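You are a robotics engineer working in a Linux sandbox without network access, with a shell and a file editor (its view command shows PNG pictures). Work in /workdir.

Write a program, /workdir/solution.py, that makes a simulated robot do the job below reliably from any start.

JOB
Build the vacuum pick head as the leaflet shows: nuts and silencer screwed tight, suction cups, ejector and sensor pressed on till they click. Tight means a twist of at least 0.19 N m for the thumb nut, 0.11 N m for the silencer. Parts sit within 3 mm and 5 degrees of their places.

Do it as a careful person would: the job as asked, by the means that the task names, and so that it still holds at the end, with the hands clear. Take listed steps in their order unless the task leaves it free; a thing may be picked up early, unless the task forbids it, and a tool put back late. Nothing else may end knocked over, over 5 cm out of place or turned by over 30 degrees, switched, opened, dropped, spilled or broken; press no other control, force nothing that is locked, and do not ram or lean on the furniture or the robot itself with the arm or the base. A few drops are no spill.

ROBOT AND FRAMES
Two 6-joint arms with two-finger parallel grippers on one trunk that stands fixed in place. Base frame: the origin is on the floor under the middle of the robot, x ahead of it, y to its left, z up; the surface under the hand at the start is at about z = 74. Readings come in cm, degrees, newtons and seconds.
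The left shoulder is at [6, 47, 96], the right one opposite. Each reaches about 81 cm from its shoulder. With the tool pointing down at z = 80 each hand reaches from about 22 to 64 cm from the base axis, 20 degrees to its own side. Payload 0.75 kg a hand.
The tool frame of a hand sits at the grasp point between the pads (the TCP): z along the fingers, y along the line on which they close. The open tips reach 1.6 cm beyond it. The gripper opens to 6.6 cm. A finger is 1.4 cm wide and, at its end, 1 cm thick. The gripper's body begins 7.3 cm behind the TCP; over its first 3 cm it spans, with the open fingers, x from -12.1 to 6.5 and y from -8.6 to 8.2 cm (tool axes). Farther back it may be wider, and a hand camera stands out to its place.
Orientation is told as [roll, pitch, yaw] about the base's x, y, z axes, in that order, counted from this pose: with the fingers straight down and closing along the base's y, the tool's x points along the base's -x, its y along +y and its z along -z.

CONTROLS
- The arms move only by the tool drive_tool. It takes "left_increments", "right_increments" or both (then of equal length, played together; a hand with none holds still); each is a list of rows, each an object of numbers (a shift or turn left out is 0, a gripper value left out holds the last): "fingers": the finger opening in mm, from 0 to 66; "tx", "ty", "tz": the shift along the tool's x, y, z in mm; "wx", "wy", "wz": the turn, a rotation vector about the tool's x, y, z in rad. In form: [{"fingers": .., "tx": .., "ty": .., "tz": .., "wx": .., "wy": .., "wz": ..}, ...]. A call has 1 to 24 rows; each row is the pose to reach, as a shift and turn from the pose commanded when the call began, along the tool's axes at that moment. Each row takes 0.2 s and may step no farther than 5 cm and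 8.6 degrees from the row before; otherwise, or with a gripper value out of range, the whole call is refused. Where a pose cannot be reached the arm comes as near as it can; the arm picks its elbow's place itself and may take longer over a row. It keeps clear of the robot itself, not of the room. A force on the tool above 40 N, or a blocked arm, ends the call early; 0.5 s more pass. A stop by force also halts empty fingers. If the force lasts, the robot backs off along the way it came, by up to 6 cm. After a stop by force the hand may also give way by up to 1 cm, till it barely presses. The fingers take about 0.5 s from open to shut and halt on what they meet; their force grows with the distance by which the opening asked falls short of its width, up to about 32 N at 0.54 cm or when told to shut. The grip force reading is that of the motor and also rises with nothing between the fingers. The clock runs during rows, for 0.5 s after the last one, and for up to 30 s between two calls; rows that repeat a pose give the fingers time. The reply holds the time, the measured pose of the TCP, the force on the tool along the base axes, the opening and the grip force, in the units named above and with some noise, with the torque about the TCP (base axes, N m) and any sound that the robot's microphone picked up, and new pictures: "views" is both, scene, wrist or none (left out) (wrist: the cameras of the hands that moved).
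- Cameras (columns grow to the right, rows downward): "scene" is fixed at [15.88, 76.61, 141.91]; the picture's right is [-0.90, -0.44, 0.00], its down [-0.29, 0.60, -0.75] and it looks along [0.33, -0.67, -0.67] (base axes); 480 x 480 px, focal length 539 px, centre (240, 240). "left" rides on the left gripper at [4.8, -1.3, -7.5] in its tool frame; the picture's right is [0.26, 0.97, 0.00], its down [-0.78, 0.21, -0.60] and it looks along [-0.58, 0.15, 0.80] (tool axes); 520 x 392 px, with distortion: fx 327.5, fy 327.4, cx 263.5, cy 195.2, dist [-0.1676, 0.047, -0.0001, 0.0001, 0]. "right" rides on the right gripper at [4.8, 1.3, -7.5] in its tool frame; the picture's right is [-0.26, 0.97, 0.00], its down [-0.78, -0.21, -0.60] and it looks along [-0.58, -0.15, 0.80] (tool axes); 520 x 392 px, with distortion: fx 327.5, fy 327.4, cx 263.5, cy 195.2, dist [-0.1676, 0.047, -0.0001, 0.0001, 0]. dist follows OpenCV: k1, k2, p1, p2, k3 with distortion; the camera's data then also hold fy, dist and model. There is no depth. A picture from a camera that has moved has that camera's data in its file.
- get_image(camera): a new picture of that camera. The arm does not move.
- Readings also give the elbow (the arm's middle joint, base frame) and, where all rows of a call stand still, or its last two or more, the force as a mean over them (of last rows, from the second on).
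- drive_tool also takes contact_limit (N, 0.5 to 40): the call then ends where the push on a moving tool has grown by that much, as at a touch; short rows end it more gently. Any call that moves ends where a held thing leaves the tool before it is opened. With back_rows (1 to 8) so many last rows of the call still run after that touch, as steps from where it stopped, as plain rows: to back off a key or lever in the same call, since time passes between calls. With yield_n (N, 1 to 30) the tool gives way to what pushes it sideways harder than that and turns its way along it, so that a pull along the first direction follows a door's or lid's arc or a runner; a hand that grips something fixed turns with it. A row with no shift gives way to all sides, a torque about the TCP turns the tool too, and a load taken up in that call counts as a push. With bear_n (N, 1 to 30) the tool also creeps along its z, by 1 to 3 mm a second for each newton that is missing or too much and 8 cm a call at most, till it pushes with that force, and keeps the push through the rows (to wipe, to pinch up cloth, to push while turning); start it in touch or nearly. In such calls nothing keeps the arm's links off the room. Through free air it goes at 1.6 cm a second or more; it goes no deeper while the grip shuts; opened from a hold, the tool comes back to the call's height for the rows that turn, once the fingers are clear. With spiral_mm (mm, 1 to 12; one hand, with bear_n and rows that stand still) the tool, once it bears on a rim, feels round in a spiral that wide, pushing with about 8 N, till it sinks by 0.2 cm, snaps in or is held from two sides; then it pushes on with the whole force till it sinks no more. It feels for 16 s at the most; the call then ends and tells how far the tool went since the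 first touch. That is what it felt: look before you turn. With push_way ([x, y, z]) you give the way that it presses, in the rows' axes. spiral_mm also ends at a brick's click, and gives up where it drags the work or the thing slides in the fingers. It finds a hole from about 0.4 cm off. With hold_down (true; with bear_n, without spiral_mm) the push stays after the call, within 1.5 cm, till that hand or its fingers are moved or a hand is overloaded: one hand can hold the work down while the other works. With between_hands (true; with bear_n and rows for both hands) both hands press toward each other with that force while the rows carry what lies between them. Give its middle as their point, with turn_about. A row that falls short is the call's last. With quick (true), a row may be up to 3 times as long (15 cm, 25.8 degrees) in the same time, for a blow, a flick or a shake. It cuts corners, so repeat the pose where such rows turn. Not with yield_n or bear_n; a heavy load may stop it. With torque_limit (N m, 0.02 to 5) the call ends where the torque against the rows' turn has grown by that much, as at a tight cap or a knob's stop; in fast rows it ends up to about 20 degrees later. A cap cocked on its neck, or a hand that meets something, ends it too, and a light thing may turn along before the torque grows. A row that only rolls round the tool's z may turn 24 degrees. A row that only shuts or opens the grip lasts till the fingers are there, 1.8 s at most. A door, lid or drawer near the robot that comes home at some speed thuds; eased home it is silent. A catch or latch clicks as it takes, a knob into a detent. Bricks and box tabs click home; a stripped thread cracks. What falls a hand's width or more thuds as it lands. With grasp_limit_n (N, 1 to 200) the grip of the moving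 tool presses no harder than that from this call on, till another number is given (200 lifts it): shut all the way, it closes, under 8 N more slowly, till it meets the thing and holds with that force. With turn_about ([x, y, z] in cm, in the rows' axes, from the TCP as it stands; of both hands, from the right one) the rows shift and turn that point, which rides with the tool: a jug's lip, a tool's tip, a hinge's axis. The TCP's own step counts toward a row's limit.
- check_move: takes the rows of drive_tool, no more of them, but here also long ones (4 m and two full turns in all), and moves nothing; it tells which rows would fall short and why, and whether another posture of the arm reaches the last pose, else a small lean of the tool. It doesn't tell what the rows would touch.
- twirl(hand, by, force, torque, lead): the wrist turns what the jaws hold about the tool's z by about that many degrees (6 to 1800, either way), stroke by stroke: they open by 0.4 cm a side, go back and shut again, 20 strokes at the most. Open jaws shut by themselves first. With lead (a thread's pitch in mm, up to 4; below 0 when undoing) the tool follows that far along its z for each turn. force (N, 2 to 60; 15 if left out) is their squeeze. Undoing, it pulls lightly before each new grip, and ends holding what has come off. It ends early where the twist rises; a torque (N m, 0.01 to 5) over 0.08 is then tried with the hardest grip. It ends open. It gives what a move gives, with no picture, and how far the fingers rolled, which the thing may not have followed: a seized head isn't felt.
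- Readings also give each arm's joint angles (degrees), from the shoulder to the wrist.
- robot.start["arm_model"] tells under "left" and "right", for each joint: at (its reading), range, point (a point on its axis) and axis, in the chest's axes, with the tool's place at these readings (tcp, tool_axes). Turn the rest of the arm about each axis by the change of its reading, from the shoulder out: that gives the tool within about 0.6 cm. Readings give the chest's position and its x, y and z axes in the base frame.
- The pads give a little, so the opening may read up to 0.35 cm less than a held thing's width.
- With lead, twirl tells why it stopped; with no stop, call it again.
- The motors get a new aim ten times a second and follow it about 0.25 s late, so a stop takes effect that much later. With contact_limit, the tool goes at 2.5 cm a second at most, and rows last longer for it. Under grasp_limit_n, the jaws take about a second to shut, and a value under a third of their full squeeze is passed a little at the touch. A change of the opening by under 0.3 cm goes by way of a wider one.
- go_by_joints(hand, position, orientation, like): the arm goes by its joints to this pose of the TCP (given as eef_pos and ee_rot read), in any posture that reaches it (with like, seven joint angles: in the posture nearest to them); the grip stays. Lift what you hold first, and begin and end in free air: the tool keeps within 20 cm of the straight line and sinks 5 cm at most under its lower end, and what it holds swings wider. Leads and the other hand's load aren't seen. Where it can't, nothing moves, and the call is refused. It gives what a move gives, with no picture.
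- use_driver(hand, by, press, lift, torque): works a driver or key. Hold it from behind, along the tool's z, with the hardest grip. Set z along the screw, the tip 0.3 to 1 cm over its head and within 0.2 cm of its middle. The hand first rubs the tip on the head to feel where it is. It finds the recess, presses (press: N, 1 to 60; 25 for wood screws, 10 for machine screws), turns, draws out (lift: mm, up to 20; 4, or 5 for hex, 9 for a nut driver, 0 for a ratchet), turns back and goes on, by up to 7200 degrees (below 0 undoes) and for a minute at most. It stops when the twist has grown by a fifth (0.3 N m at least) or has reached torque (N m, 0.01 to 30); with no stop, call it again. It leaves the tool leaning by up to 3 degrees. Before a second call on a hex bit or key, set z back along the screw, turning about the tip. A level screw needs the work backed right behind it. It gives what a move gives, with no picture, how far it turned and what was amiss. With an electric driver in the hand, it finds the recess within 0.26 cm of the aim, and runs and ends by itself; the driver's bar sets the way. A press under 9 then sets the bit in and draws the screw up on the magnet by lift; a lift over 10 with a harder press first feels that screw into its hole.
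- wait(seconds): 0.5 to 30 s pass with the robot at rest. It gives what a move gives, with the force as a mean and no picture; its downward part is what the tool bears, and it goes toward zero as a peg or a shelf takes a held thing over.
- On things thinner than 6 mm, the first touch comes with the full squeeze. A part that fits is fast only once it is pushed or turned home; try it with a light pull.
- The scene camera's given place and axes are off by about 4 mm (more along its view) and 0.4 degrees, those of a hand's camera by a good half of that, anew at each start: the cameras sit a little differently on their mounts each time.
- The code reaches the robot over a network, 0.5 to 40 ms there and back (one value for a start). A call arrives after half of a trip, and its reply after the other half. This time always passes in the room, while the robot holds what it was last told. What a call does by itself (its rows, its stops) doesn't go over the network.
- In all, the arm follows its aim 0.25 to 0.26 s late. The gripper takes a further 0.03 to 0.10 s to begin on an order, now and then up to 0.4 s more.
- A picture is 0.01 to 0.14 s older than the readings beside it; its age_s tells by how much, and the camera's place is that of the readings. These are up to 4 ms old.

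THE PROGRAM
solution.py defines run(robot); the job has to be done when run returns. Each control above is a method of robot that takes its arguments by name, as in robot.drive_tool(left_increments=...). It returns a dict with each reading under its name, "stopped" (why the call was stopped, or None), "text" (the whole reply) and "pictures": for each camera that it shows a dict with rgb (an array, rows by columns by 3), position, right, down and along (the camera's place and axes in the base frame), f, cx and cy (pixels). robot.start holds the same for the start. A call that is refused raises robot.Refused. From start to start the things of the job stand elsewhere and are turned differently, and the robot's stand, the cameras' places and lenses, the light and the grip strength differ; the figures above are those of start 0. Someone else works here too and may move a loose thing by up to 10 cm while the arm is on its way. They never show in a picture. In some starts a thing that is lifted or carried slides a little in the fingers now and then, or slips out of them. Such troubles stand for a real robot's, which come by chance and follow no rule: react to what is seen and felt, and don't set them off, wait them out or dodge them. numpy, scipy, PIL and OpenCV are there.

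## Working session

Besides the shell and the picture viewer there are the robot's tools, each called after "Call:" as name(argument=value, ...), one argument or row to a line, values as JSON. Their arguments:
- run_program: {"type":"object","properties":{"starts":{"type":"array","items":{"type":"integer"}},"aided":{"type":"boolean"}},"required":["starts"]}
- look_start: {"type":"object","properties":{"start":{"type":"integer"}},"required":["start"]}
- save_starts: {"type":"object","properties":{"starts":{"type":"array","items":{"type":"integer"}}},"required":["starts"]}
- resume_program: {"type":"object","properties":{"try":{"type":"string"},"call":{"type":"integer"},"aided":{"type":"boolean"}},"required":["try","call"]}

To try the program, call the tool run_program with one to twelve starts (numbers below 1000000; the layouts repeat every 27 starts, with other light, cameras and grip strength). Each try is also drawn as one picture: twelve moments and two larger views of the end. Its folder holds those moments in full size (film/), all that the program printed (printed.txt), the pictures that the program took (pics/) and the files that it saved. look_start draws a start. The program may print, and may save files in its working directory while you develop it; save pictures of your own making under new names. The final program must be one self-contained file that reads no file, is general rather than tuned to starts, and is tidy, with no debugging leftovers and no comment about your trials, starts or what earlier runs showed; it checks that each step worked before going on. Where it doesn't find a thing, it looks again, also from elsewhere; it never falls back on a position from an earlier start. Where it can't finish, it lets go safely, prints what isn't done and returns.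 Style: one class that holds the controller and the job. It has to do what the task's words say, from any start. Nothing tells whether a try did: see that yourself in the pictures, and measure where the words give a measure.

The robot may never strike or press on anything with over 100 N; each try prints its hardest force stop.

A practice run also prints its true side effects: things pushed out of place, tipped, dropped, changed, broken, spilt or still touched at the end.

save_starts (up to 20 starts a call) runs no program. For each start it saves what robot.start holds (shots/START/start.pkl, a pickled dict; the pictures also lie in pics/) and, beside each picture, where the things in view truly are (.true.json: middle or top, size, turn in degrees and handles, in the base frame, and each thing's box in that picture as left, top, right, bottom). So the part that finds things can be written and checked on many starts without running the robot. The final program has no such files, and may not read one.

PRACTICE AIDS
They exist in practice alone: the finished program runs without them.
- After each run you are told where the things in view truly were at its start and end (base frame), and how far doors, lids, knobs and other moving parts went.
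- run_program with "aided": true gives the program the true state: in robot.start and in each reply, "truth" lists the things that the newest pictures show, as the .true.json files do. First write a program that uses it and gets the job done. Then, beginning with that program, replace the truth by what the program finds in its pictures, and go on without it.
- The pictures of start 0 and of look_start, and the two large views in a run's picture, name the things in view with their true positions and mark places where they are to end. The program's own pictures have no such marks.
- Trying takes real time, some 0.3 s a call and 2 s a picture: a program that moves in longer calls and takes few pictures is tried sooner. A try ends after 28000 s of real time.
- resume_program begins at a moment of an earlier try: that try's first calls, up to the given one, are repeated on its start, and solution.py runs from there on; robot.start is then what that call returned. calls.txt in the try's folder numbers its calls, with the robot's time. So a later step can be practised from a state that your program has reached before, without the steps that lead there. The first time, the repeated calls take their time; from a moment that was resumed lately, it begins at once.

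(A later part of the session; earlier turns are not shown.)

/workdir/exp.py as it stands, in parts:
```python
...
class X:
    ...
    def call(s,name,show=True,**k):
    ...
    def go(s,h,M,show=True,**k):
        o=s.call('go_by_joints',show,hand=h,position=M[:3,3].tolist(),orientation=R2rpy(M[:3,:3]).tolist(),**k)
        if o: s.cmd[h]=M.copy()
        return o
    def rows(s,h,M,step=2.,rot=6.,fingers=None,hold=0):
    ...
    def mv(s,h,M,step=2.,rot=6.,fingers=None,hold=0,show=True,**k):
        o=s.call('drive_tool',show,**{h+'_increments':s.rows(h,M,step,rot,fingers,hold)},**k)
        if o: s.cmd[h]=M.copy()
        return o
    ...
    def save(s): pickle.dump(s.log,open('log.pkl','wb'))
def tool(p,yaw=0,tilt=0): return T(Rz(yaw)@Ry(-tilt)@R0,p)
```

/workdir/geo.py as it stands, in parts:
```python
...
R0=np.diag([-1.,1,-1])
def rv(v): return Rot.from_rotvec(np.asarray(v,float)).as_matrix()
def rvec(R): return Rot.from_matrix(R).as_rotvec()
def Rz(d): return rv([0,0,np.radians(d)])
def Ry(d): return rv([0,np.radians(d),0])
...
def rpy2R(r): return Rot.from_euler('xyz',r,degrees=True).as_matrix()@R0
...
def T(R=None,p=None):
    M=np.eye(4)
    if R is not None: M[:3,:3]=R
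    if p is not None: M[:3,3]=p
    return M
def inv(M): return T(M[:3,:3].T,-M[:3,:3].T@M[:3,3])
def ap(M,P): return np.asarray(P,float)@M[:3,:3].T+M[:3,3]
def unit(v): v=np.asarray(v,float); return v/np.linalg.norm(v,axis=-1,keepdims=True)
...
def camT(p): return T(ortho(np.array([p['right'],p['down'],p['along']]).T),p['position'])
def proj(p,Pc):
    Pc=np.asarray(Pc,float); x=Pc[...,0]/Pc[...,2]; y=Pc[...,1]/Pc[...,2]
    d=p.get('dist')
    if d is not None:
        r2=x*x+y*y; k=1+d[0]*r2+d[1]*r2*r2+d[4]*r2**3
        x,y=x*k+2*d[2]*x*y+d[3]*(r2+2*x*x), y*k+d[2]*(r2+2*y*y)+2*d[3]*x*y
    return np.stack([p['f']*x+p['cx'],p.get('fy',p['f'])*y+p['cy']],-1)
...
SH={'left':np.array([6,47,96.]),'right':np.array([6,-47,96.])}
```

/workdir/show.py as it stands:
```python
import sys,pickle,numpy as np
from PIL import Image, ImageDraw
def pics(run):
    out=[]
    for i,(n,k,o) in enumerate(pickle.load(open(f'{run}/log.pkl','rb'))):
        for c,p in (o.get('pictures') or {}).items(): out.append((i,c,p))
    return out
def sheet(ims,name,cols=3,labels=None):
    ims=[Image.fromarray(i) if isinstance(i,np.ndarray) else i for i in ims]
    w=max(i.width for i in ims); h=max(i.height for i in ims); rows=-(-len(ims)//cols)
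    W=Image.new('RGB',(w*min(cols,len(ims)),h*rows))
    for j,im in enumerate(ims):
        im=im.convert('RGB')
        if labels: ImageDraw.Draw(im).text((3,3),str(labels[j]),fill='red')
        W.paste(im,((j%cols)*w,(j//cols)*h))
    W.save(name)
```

View /workdir/tmp/a.png

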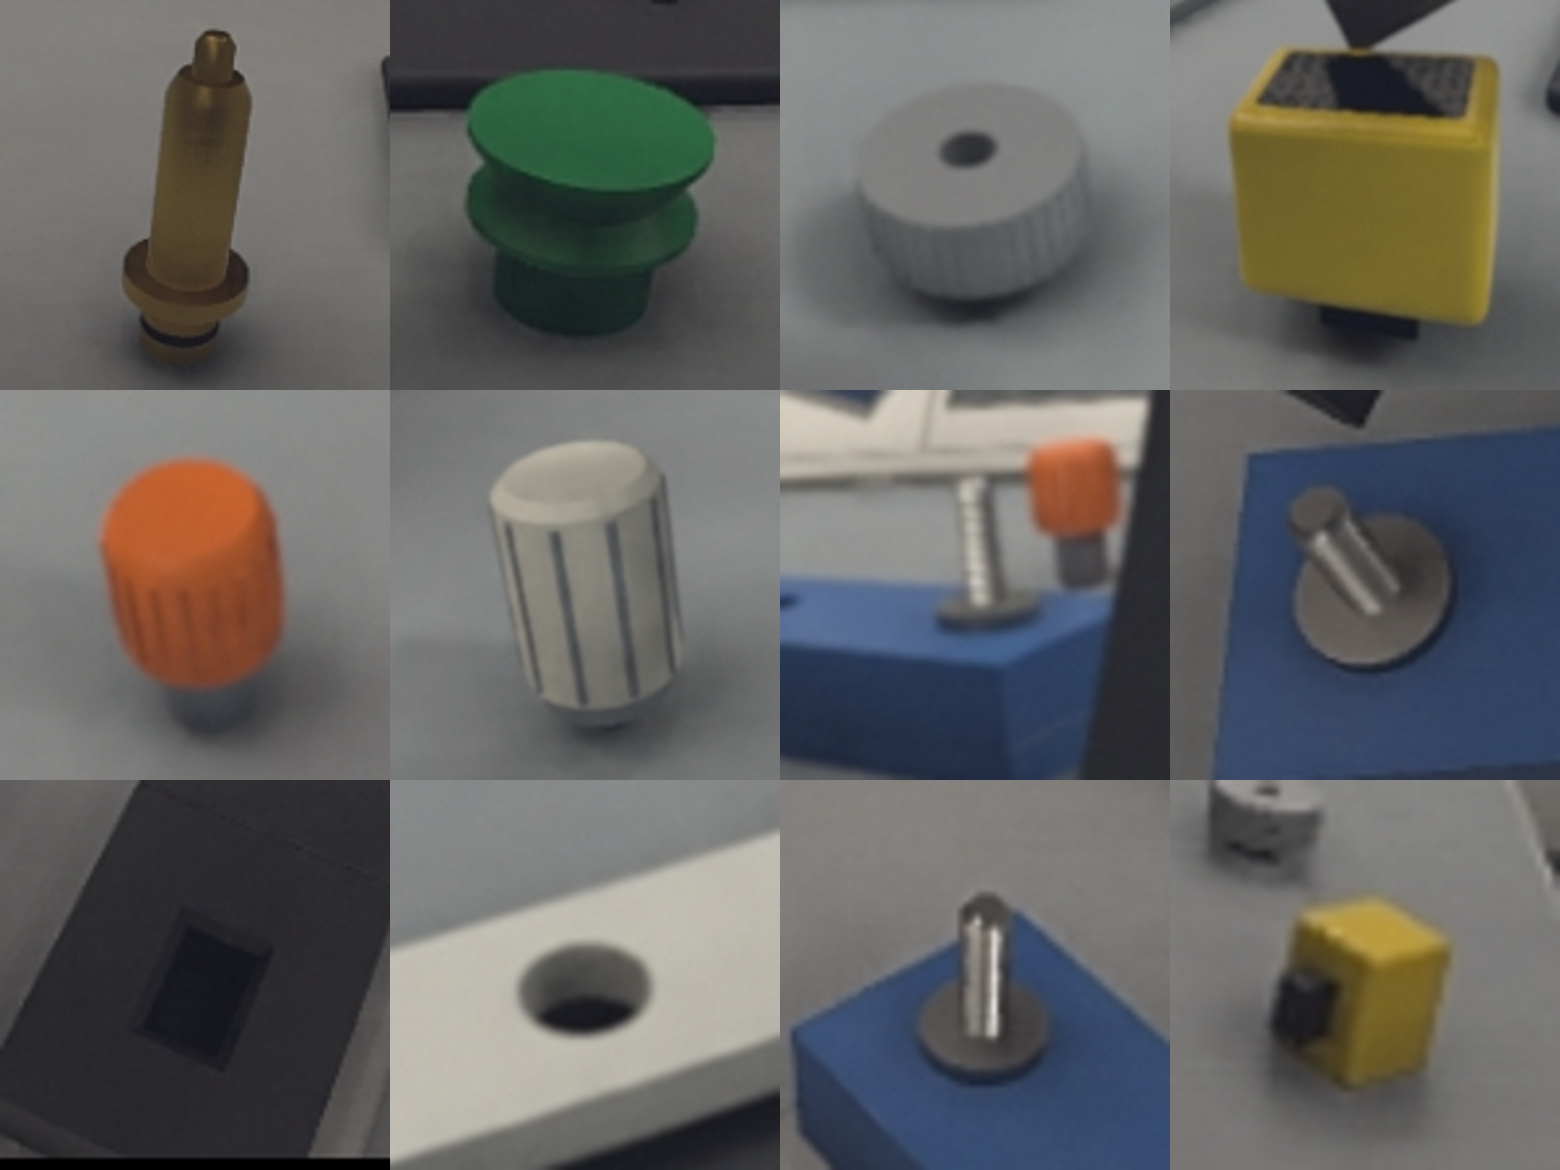

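```bash
cd /workdir; cat > meas.py <<'E'
import pickle, numpy as np, cv2
from geo import *
from show import *
from scipy.optimize import least_squares
def samp(img,uv):
    uv=uv.astype(np.float32); return cv2.remap(img,uv[...,0],uv[...,1],cv2.INTER_CUBIC,borderMode=cv2.BORDER_REPLICATE)
def line(a,b,n,m=0.03):
    a,b=np.array(a,float),np.array(b,float); t=np.linspace(m,1-m,n)[:,None]
    return a+(b-a)*t, np.tile(unit(b-a),(n,1))
def circ(c,r,n=20):
    t=np.arange(n)*2*np.pi/n; return np.array(c)+r*np.c_[np.cos(t),np.sin(t),0*t], np.c_[-np.sin(t),np.cos(t),0*t]
def rect(x0,x1,y0,y1,z,nx,ny,m=.03):
    c=[(x0,y0,z),(x1,y0,z),(x1,y1,z),(x0,y1,z)]
    return [line(c[i],c[(i+1)%4],(nx,ny)[i%2],m) for i in range(4)]
def edges(img,p,X,P,D,rng,w,sgn):
    Pc=ap(X,P); ok=Pc[:,2]>2; Pc[~ok]=[0,0,1]
    ok&=(np.abs(Pc[:,0]/Pc[:,2])<1.1)&(np.abs(Pc[:,1]/Pc[:,2])<.9)
    uv=proj(p,Pc); t=unit(proj(p,Pc+0.01*D@X[:3,:3].T)-uv+1e-12); n=np.c_[t[:,1],-t[:,0]]
    s=np.arange(-rng-1,rng+1.01,.5)
    pr=sum(samp(img,uv[:,None]+s[None,:,None]*n[:,None]+k*t[:,None]) for k in(-1,0,1))/3
    g=pr[:,4:]-pr[:,:-4]; s=s[2:-2]
    sig=np.einsum('nsc,nc->ns',g,w); sig=np.where(sgn[:,None]==0,np.linalg.norm(g,axis=2),sig*sgn[:,None])
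    i=np.argmax(sig*np.exp(-.5*(s/rng)**2),1); i=np.clip(i,1,len(s)-2); a=np.arange(len(i))
    for _ in range(2): i=np.clip(i+(sig[a,i+1]>sig[a,i]).astype(int)-(sig[a,i-1]>sig[a,i]).astype(int),1,len(s)-2)
    y0,y1,y2=sig[a,i-1],sig[a,i],sig[a,i+1]
    off=s[i]+.5*np.clip(.5*(y0-y2)/np.minimum(y0-2*y1+y2,-1e-6),-1,1)
    ok&=(y1>4)&(y1>=y0)&(y1>=y2)&(uv[:,0]>4)&(uv[:,0]<img.shape[1]-5)&(uv[:,1]>4)&(uv[:,1]<img.shape[0]-5)
    return uv+off[:,None]*n,n,ok,y1
def draw(rgb,uv,ok=None,k=2,col=(255,0,0)):
    im=cv2.resize(rgb,None,fx=k,fy=k,interpolation=cv2.INTER_CUBIC)
    for j,q in enumerate(uv):
        if np.all(np.abs(q)<3000): cv2.circle(im,tuple(np.round((q+.5)*k-.5).astype(int)),1,col if ok is None or ok[j] else (255,255,0),-1)
    return im
E
cat > m_body.py <<'E'
from meas import *
G=dict(bx0=-13.8,bx1=13.8,by0=-4.2,by1=-.8,bz=2.7,hy=-2.5,h1=2.5,h2=7.5,hr=.62,sx=12.5,wr=.8,wz=2.9,kx0=-7.5,kx1=7.5,ky0=1.7,ky1=4.9,kz=2.3,ky=3.3,ex=-5.5,er=.62,mx=0,mr=.48,qx=5.4,qa=.7,qb=.5,py0=-5.65,py1=5.65,px=14.5,pz=.6)
fixed=['px','py1','pz']
def model(g):
    E=[];LUM=[.3,.4,.3];BL=[-1,0,1]
    def add(e,w,s,tag): E.append((*e,np.tile(w,(len(e[0]),1)),np.full(len(e[0]),s),np.full(len(e[0]),tag)))
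    for j,e in enumerate(rect(g['bx0'],g['bx1'],g['by0'],g['by1'],g['bz'],50,12)): add(e,BL,0,1)
    for j,e in enumerate(rect(g['bx0'],g['bx1'],g['by0'],g['by1'],g['pz'],50,12)): add(e,BL,0,10+j)
    for x in(-g['h2'],-g['h1'],g['h1'],g['h2']): add(circ([x,g['hy'],g['bz']],g['hr']),LUM,-1,2)
    for x in(-1,1): add(circ([x*g['sx'],g['hy'],g['wz']],g['wr']),LUM,0,3)
    for e in rect(g['kx0'],g['kx1'],g['ky0'],g['ky1'],g['kz'],30,10): add(e,LUM,0,4)
    for j,e in enumerate(rect(g['kx0'],g['kx1'],g['ky0'],g['ky1'],g['pz'],30,10)): add(e,LUM,0,10+j)
    add(circ([g['ex'],g['ky'],g['kz']],g['er']),LUM,-1,5); add(circ([g['mx'],g['ky'],g['kz']],g['mr']),LUM,-1,5)
    for e in rect(g['qx']-g['qa'],g['qx']+g['qa'],g['ky']-g['qb'],g['ky']+g['qb'],g['kz'],5,5,.2): add(e,LUM,-1,6)
    for e in rect(-g['px'],g['px'],g['py0'],g['py1'],g['pz'],40,20): add(e,LUM,0,7)
    return [np.concatenate(a) for a in zip(*E)]
def hitbox(c,P,lo,hi):
    d=c-P; t0=(np.array(lo)+.05-P)/d; t1=(np.array(hi)-.05-P)/d
    a=np.minimum(t0,t1).max(1); b=np.maximum(t0,t1).min(1); return (a<b)&(b>0.002)
PP=[(i,c,p) for i,c,p in pics('runs/004_start0') if (i,c) in[(0,'left'),(0,'right')] or i in(8,10,12,14,16,60,62,42,69)]
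B=T(Rz(79),[42.7,2.8,74])
fm={}
for h in SH:
    st=np.array([p['rgb'].max(2) for i,c,p in pics('runs/004_start0') if c==h and i<72]); fm[h]=cv2.dilate((st.max(0)<75).astype(np.uint8),np.ones((9,9)))
Xs=[]
for i,c,p in PP:
    im=p['rgb'].astype(np.float32); bl=((im[...,2]-im[...,0])/(im.sum(2)+30)>.16).astype(np.float32)*2-1; bl[fm[c]>0]=0
    X=inv(camT(p))@B; g=np.array([[x,y,G['bz']] for x in np.linspace(-15,15,120) for y in np.linspace(-5,0,21)])
    ins=(np.abs(g[:,0])<13.8)&(np.abs(g[:,1]+2.5)<1.7)
    wt=np.where(ins,1.,-.5)
    for x,r in((-7.5,.6),(-2.5,.6),(2.5,.6),(7.5,.6),(12.5,.8),(-12.5,.8)): wt[np.hypot(g[:,0]-x,g[:,1]+2.5)<r]=-6
    def sc(v):
        Pc=ap(T(rv(v[:3]),v[3:])@X,g); uv=proj(p,Pc); uv[(np.abs(Pc[:,0]/Pc[:,2])>1.1)|(np.abs(Pc[:,1]/Pc[:,2])>.9)]=-9
        return (cv2.remap(bl,uv[None,:,0].astype('f'),uv[None,:,1].astype('f'),1)[0]*wt).sum()
    rng=np.random.default_rng(0); v=np.zeros(6); b=sc(v)
    for it in range(4000):
        u=v+rng.normal(size=6)*[.04,.04,.03,.15,.15,.25]*rng.choice([1,.3,.1]); s=sc(u)-60*np.sum(u[3:]**2)
        if s>b: v,b=u,s
    Xs.append(T(rv(v[:3]),v[3:])@X)
names=[k for k in G if k not in fixed]
for it,rng in enumerate([8,8,6,5,4,3,2.5,2,2,2]):
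    P,D,w,sg,tag=model(G); obs=[]
    for (i,c,p),X in zip(PP,Xs):
        q,n,ok,st=edges(p['rgb'].astype(np.float32),p,X,P,D,rng,w,sg); cc=inv(X)[:3,3]
        ok&=~hitbox(cc,P,[G['bx0'],G['by0'],0],[G['bx1'],G['by1'],G['bz']])&~hitbox(cc,P,[G['kx0'],G['ky0'],0],[G['kx1'],G['ky1'],G['kz']])
        ok&=fm[c][np.clip(q[:,1],0,391).astype(int),np.clip(q[:,0],0,519).astype(int)]==0
        obs.append((q,n,ok))
    def res(v):
        g={**G,**dict(zip(names,v))}; P=model(g)[0]; r=[(v[:len(names)]-[G[k] for k in names])*(100 if it<1 else 1),[(g['py0']+g['py1'])*100]]
        for j,((i,c,p),X,(q,n,ok)) in enumerate(zip(PP,Xs,obs)):
            u=v[len(names)+6*j:][:6]; r.append(((proj(p,ap(T(rv(u[:3]),u[3:])@X,P[ok]))-q[ok])*n[ok]).sum(1))
        return np.concatenate(r)
    s=least_squares(res,np.r_[[G[k] for k in names],np.zeros(6*len(PP))],loss='cauchy',f_scale=max(.4,rng/5),max_nfev=15)
    G.update(zip(names,s.x)); Xs=[T(rv(u[:3]),u[3:])@X for u,X in zip(s.x[len(names):].reshape(-1,6),Xs)]
print({k:round(float(v),3) for k,v in G.items()},np.median(np.abs(s.fun)))
ims=[]
for (i,c,p),X,(q,n,ok) in zip(PP,Xs,obs):
    C=B@inv(X); C0=camT(p); print(i,c,(C[:3,3]-C0[:3,3]).round(2),np.degrees(rvec(C[:3,:3]@C0[:3,:3].T)).round(2))
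    ims.append(draw(p['rgb'],proj(p,ap(X,model(G)[0][ok])),k=1))
sheet(ims,'tmp/a.png',3)
E
time python3 m_body.py
```

```text
{'bx0': -14.06, 'bx1': 14.082, 'by0': -4.626, 'by1': -1.024, 'bz': 2.634, 'hy': -2.824, 'h1': 2.512, 'h2': 7.538, 'hr': 0.635, 'sx': 12.456, 'wr': 0.798, 'wz': 2.967, 'kx0': -7.504, 'kx1': 7.531, 'ky0': 1.606, 'ky1': 5.006, 'kz': 2.482, 'ky': 3.305, 'ex': -5.514, 'er': 0.652, 'mx': 0.003, 'mr': 0.517, 'qx': 5.526, 'qa': 0.779, 'qb': 0.573, 'py0': -5.477, 'py1': 5.65, 'px': 14.5, 'pz': 0.6} 0.12349176107345453
0 right [-1.23  0.79 -0.18] [-0.32 -4.64 -2.29]
0 left [ 0.12 -0.19  0.65] [-0.3  -0.58 -2.13]
8 left [-0.4  -0.15  0.37] [-0.18 -1.58 -2.1 ]
10 left [-0.12 -0.24  0.4 ] [-0.21 -1.02 -2.15]
12 left [ 0.33 -0.34  0.54] [ 0.18  0.28 -2.01]
14 left [-0.01 -0.2   0.36] [-0.72 -1.06 -2.09]
16 left [-0.17 -0.39  0.4 ] [ 0.16 -0.71 -2.17]
42 right [-1.01  0.52  0.49] [2.58 1.22 0.24]
60 right [-0.42  0.57  0.13] [ 0.41 -1.83 -2.48]
62 right [-0.63  0.38  0.2 ] [ 0.43 -1.75 -2.14]
69 left [-0.17  0.29  0.41] [ 0.07 -2.56 -0.76]
real	0m58.712s
user	1m8.340s
sys	0m0.320s
```

View /workdir/tmp/a.png

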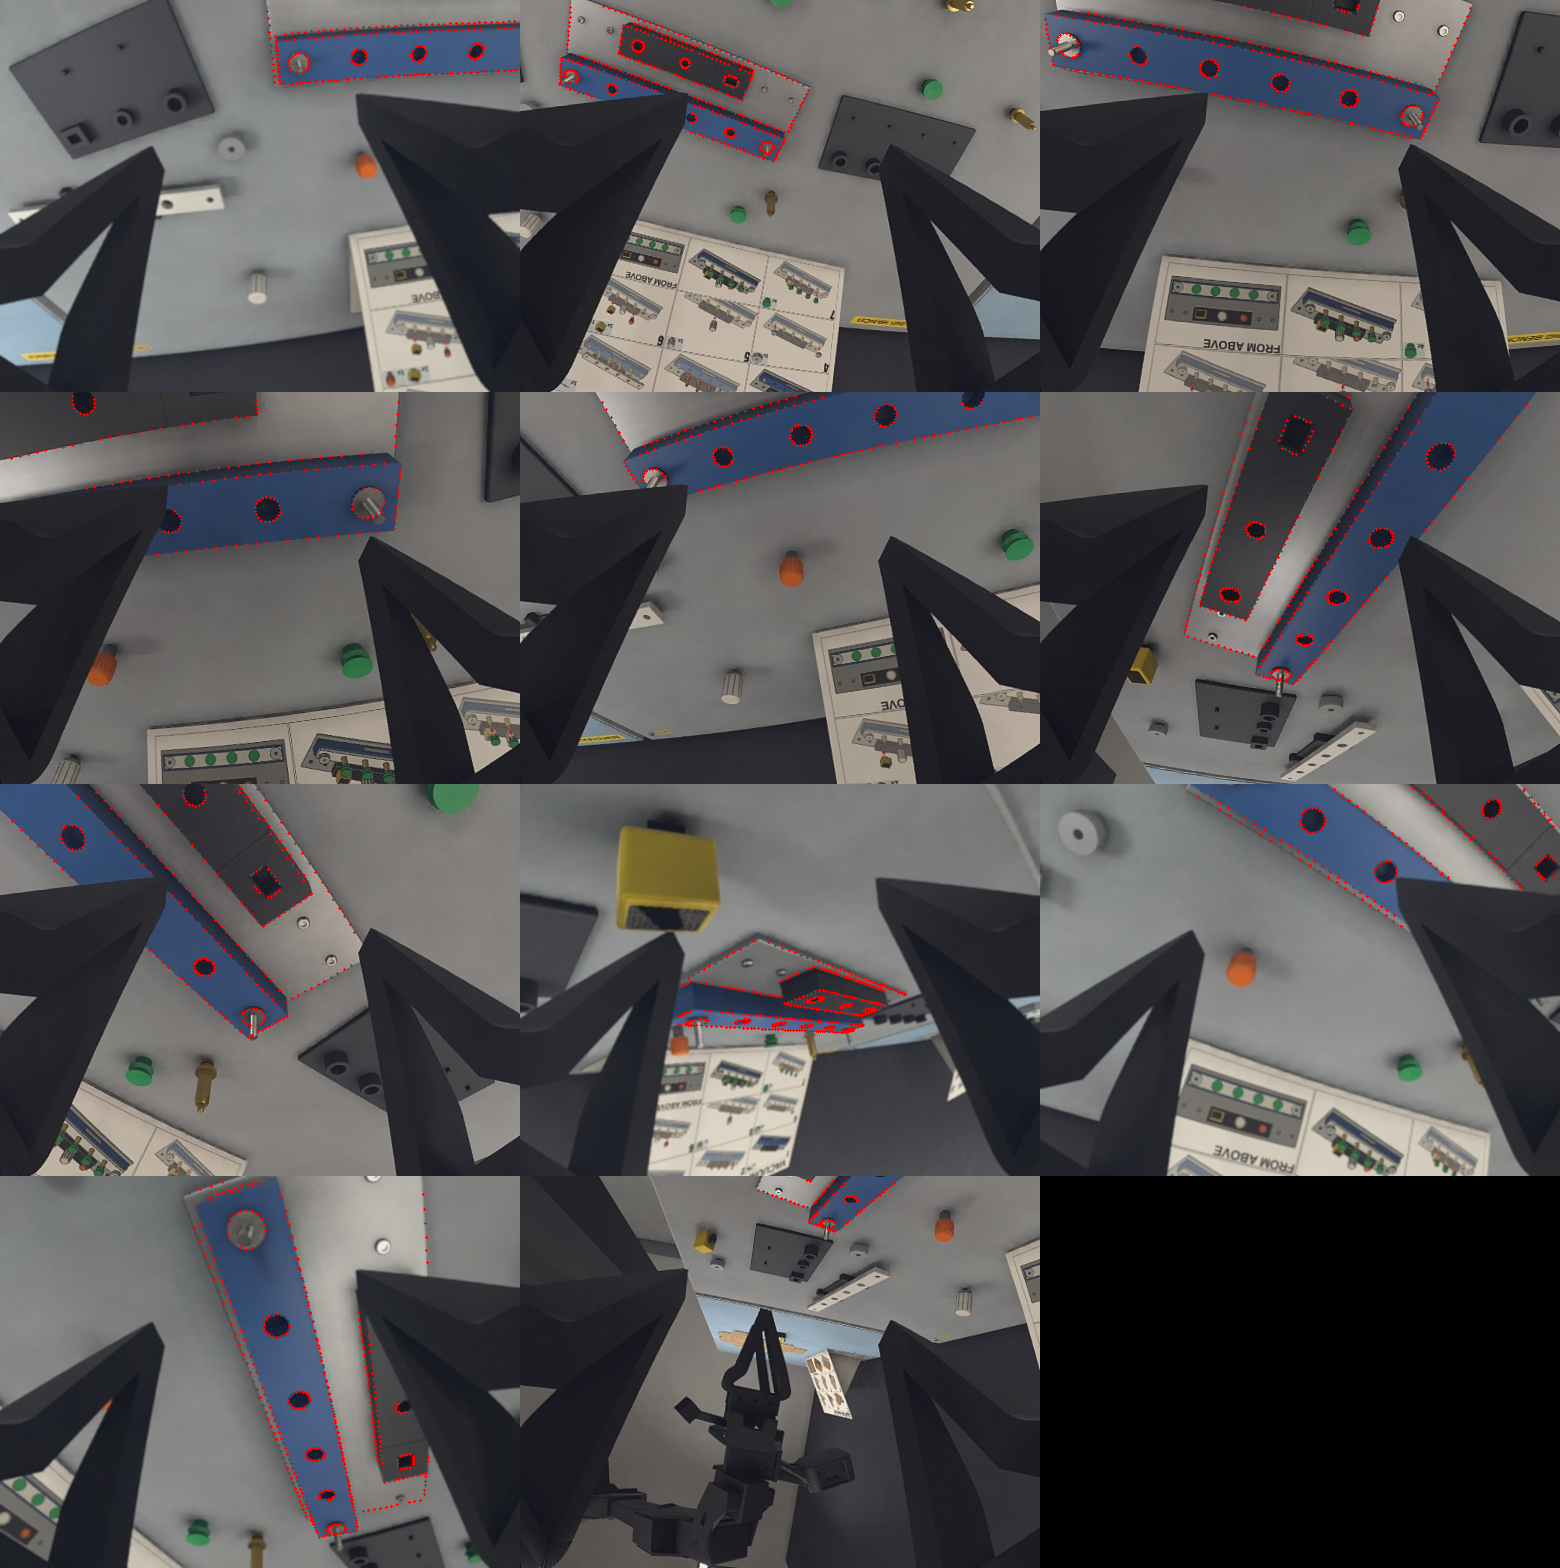

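```bash
cd /workdir; cat >> geo.py <<'E'
L1,L2,L3,BEND=30.59,30.0,19.98,np.radians(11.31)
FT=Ry(-90)@R0
def chain(h,q):
    """axes, points, tool pose; canonical joints in rad"""
    S=SH[h]; A=rv([0,0,q[0]]); y=A[:,1]
    E=S+A@(L1*np.array([np.sin(q[1]+BEND),0,np.cos(q[1]+BEND)]))
    F=A@rv([0,q[1]+q[2]-np.pi/2,0]); W=E+L2*F[:,0]
    G=F@rv([q[3],0,0]); H=G@rv([0,q[4],0]); R=H@rv([q[5],0,0])@FT
    return np.array([[0,0,1],y,y,F[:,0],G[:,1],H[:,0]]),np.array([S,S,E,W,W,W]),T(R,W+L3*H[:,0])
def fk(h,q): return chain(h,q)[2]
def jac(h,q):
    A,P,M=chain(h,q); return np.r_[np.cross(A,M[:3,3]-P).T,A.T]
def ik(h,M):
    W=M[:3,3]-L3*M[:3,2]-SH[h]; a=np.arctan2(W[1],W[0]); r=np.hypot(W[0],W[1]); d=np.hypot(r,W[2])
    if d>=L1+L2: return None
    up=np.arctan2(W[2],r)+np.arccos((L1*L1+d*d-L2*L2)/(2*L1*d)); q2=np.pi/2-up-BEND
    el=np.arctan2(W[2]-L1*np.sin(up),r-L1*np.cos(up)); q4=np.pi/2-el-q2
    K=(rv([0,0,a])@rv([0,-el,0])).T@M[:3,:3]@FT.T
    q6=np.arccos(np.clip(K[0,0],-1,1)); ro=np.arctan2(K[1,0],-K[2,0]); sp=np.arctan2(K[0,1],K[0,2])
    return np.array([a,q2,q4,ro,q6,sp])
def canon(h,j):
    s=1 if h=='right' else -1
    return np.radians([s*j[0],j[1],j[3],s*j[4],j[5],s*j[6]])
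def tpose(o,h): return T(rpy2R(o[h+'_ee_rot']),o[h+'_eef_pos'])
def tau(o,h): return jac(h,canon(h,o[h+'_joint angles'])).T@np.r_[np.array(o[h+'_contact_force'])/100,o[h+'_ft_torque']]
E
python3 - <<'E'
import pickle
from geo import *
np.set_printoptions(linewidth=200,suppress=True,precision=2)
L=pickle.load(open('runs/004_start0/log.pkl','rb'))
cmd={h:tpose(L[0][2],h) for h in SH}; n_=0
for i,(n,k,o) in enumerate(L):
    if n=='go_by_joints': h=k['hand']; cmd[h]=T(rpy2R(k['orientation']),k['position'])
    elif n=='drive_tool':
        h='left' if 'left_increments' in k else 'right'; r=k[h+'_increments'][-1]
        cmd[h]=cmd[h]@T(rv([r['wx'],r['wy'],r['wz']]),np.array([r['tx'],r['ty'],r['tz']])/10)
    else: continue
    q=canon(h,o[h+'_joint angles']); M=tpose(o,h)
    if i<48 and i>8: print(i,n[:2],h[0],'e',np.degrees(ik(h,cmd[h])-ik(h,M)),'tau',tau(o,h),'dp',M[:3,3]-cmd[h][:3,3],np.abs(np.degrees(ik(h,M)-q)).max().round(2))
E
```

```text
9 go l e [ 0.17 -2.21 -0.18  0.05  0.03  0.55] tau [-0.02 -1.28 -3.41 -0.1  -2.43 -0.04] dp [-0.49  0.21 -2.18] 0.29
11 go l e [-0.15 -0.32 -1.11  0.3   0.37  0.14] tau [-0.14  2.38  3.96 -0.14  3.02 -0.02] dp [-0.15  0.28 -0.96] 0.07
13 go l e [ 0.14 -2.74  0.16 -0.3  -0.28  0.2 ] tau [ 0.44 -0.43 -3.19  0.07 -2.24  0.04] dp [-0.43  0.36 -2.46] 0.15
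15 go l e [-0.13 -0.55 -0.76  0.16  0.06 -0.39] tau [-0.46  1.19  2.93 -0.2   1.8   0.02] dp [-0.27  0.4  -0.87] 0.14
17 go l e [ 0.32 -1.92  0.39 -0.1  -0.37  0.54] tau [-0.06 -0.01 -2.06 -0.11 -1.18 -0.06] dp [-0.06 -0.14 -0.84] 0.1
18 go l e [   0.04   -1.21    0.28 -144.04    0.25  143.88] tau [-0.2   0.04 -1.83  0.03 -0.62  0.03] dp [-0.19 -0.05 -0.55] 32.12
19 dr l e [   0.15    0.58   -0.36 -359.71    0.91  359.74] tau [-0.24 -0.55  0.69  0.03  0.16 -0.04] dp [-0.38 -0.02 -0.01] 180.21
21 dr l e [-0.02 -1.59 -0.83  0.07  0.52  0.22] tau [ 0.16  1.63  1.76 -0.03  0.55 -0.04] dp [-0.67  0.03 -1.09] 0.47
22 go l e [ 0.11  0.26 -1.1  -0.14  0.74 -0.03] tau [-0.06  0.45  2.44 -0.01  1.14  0.01] dp [-0.47  0.   -0.29] 0.15
23 dr l e [ 0.1   0.04  0.18 -0.18 -0.11  0.02] tau [ 0.16 -1.12 -1.47  0.08 -0.34  0.  ] dp [ 0.11 -0.02  0.07] 0.12
25 dr l e [ 0.06 -1.66 -0.96 -0.12  0.52 -0.02] tau [ 0.03  1.2   0.85 -0.02 -0.32 -0.05] dp [-0.56  0.03 -1.24] 0.13
26 go l e [-0.16 -0.04 -0.85 -0.23 -0.12  0.18] tau [0.24 0.79 3.01 0.17 1.64 0.02] dp [-0.44  0.39 -0.4 ] 0.08
27 go l e [-0.15 -1.49  0.42 -1.38  0.83  1.44] tau [ 0.03  0.65 -1.35  0.01 -0.42  0.01] dp [-0.19  0.16 -0.76] 178.82
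28 dr l e [  -0.08    0.24   -0.63  359.91    0.6  -359.97] tau [-0.13 -0.41  1.25 -0.02  0.34 -0.07] dp [-0.53  0.29 -0.19] 180.11
30 dr l e [ 0.06 -1.46 -0.85  2.21  0.21 -2.05] tau [-0.15  1.99  2.16 -0.05  0.77 -0.05] dp [-0.75  0.29 -1.16] 0.91
31 go l e [ 0.16 -0.06 -0.76 -0.13  0.32  0.38] tau [-0.08  0.59  2.51  0.01  1.16  0.03] dp [-0.42  0.14 -0.32] 0.18
32 dr l e [ 0.07  0.07  0.37 -0.   -0.44  0.2 ] tau [-0.3  -1.   -1.03 -0.06 -0.16  0.05] dp [ 0.12 -0.1   0.15] 0.12
34 dr l e [ 0.11 -2.02 -0.83 -0.11  0.55  0.3 ] tau [ 0.52  1.34  1.1   0.35 -0.12  0.02] dp [-0.51  0.21 -1.47] 0.16
35 go l e [-0.04 -1.7  -0.75 -0.11  0.17 -0.44] tau [ 0.04  0.95  0.97  0.11 -0.2   0.01] dp [-0.15  0.14 -1.17] 0.11
36 go r e [ 0.32 -0.57  0.17 -0.37 -0.7   0.41] tau [-0.13 -0.32 -1.58  0.   -0.63  0.04] dp [-0.13 -0.14 -0.23] 0.41
37 dr r e [-0.04 11.51 -1.96  0.6  10.35 -0.55] tau [-0.02  0.12  1.47 -0.    0.51 -0.01] dp [-1.15 -0.5   2.12] 179.95
39 dr r e [ -0.01   7.27   1.73  -0.4  -10.2    0.21] tau [-0.24  0.83  1.51 -0.1   0.19  0.03] dp [-1.12 -0.5   1.6 ] 0.11
40 go r e [ 0.28  0.13 -0.97 -0.56  0.04  0.42] tau [-0.29  0.29  1.56  0.02  0.85  0.05] dp [-0.26 -0.56 -0.47] 0.14
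41 dr r e [   0.35    0.21   -0.69 -358.47    0.11  358.75] tau [-0.33 -0.81  1.11 -0.02  0.44 -0.06] dp [-0.19 -0.48 -0.17] 180.47
43 dr r e [ 0.16 -1.82  0.02 -0.31  0.5   0.25] tau [-0.24  0.29 -1.47 -0.04 -0.82 -0.02] dp [ 0.02 -0.1  -1.  ] 0.29
44 go r e [-0.19 -0.19 -0.87  0.31 -0.05 -0.2 ] tau [ 0.05  0.78  2.55 -0.03  1.25 -0.04] dp [-0.45 -0.2  -0.78] 0.11
45 dr r e [-0.13 -0.3  -0.93  0.18 -0.47 -0.13] tau [ 0.5  -0.56  1.45  0.04  1.11 -0.03] dp [-0.62 -0.37 -1.02] 0.08
47 dr r e [-0.08 -2.58  0.19  0.3  -0.02 -0.18] tau [ 0.25  0.3  -2.26  0.03 -1.56 -0.01] dp [-0.16 -0.1  -2.48] 0.28
```

```bash
cd /workdir; cat >> exp.py <<'E'
def jmove(x,h,qc,fingers=None,hold=0,step=3.,**k):
    q0=ik(h,x.cmd[h]); M1=fk(h,qc); n=1
    while True:
        Ms=[fk(h,q0+(qc-q0)*i/n) for i in range(n+1)]
        if all(np.linalg.norm(a[:3,3]-b[:3,3])<=step and np.degrees(np.linalg.norm(rvec(a[:3,:3].T@b[:3,:3])))<8.3 for a,b in zip(Ms,Ms[1:])): break
        n+=1
    Ms=Ms[1:]+[M1]*hold
    while Ms:
        part,Ms=Ms[:18],Ms[18:]; rows=[]
        for M in part:
            D=inv(x.cmd[h])@M; r=dict(zip(('tx','ty','tz','wx','wy','wz'),[*map(float,D[:3,3]*10),*map(float,rvec(D[:3,:3]))]))
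            if fingers is not None: r['fingers']=fingers
            rows.append(r)
        o=x.call('drive_tool',False,**{h+'_increments':rows},**k); x.cmd[h]=part[-1]; o['cmd']=(h,ik(h,x.cmd[h]))
    return o
def az(h,p): d=np.array(p[:2])-SH[h][:2]; return np.degrees(np.arctan2(d[1],d[0]))
def rtool(h,p,tilt=0,spin=0): return T(Rz(az(h,p))@Ry(-tilt)@R0@Rz(spin),p)
def truth(o,name): return [t for t in o['truth'] if t['name']==name]
E
cat > solution.py <<'E'
import sys,os
sys.path.insert(0,'/workdir')
from exp import *
def run(robot):
    t0=time.time(); print('t0',t0)
    x=X(robot); c=x.call; x.call=lambda n,show=False,**k:c(n,False,**k)
    b=truth(robot.start,'pick head body')[0]; B=T(Rz(b['yaw']),[*b['centre'][:2],74]); rng=np.random.default_rng(1)
    park={'left':tool([26,40,102],-20),'right':tool([26,-40,102],20)}
    for h in SH: x.go(h,park[h])
    for h in SH:
        n=0
        while n<22:
            p=ap(B,[rng.uniform(-9,9),rng.uniform(-3,2),0]); hh=rng.uniform(12,22)
            tilt=rng.choice([0,0,rng.uniform(-15,35)]); spin=rng.uniform(-100,100) if tilt<10 else rng.uniform(-30,30)
            M=rtool(h,p,tilt,spin); d=M[:3,:3]@unit([-.25,0,1]); M[:3,3]=p-d*hh/-d[2]
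            q=ik(h,M)
            if q is None or q[1]>1.15 or q[4]<.3 or q[4]>2.1 or M[0,3]>55: continue
            n+=1; jmove(x,h,q,views='wrist')
            if n==22:
                for j in range(6):
                    for s in (1,-1,-1,1):
                        q=q.copy(); q[j]+=np.radians(s*(1.5 if j!=1 else 2)); jmove(x,h,q,views='wrist')
        jmove(x,h,ik(h,park[h]))
    print('t1',time.time()-t0,x.last['clock'])
    # press on the blue bar, then try to lift the body
    h=min(SH,key=lambda h:np.linalg.norm(B[:2,3]-SH[h][:2])); p=ap(B,[0,-2.8,2.6])
    if np.linalg.norm(p[:2]-SH[h][:2])<58:
        yaw=min((b['yaw'],b['yaw']+180,b['yaw']-180),key=lambda y:abs(y-az(h,p)))
        jmove(x,h,ik(h,tool(p+[0,0,12],yaw)),fingers=0)
        for z in (6,3,2,1,0,-1,-2,-3,-4,-5,-3,-1,1,3,5,10):
            o=x.mv(h,tool(p+[0,0,z],yaw),hold=2,show=False); o['cmd']=(h,ik(h,x.cmd[h])); print(z,np.round(np.array(o[h+'_eef_pos'])-p,2),o[h+'_contact_force'],o[h+'_ft_torque'],o['stopped'])
        x.mv(h,x.cmd[h],fingers=58,hold=2,views='wrist'); x.mv(h,tool(p+[0,0,.3],yaw),views='both'); o=x.mv(h,x.cmd[h],fingers=0,hold=4,views='both'); print(o['text'])
        for z in (2,4,6,8):
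            o=x.mv(h,tool(p+[0,0,z],yaw),hold=2,views='both'); print(z,np.round(np.array(o[h+'_eef_pos'])-p,2),o[h+'_contact_force'],o['stopped'],truth(o,'pick head body'))
        for d in ([-8,0,8],[-8,0,0]):
            o=x.mv(h,tool(p+d,yaw),hold=2,views='both'); print(z,np.round(np.array(o[h+'_eef_pos'])-p,2),o[h+'_contact_force'],o['stopped'],truth(o,'pick head body'))
        x.mv(h,x.cmd[h],fingers=58,hold=2);x.mv(h,tool(p+[-8,0,12],yaw))
    x.save(); print('t2',time.time()-t0)
E
```

```text
(no output)
```

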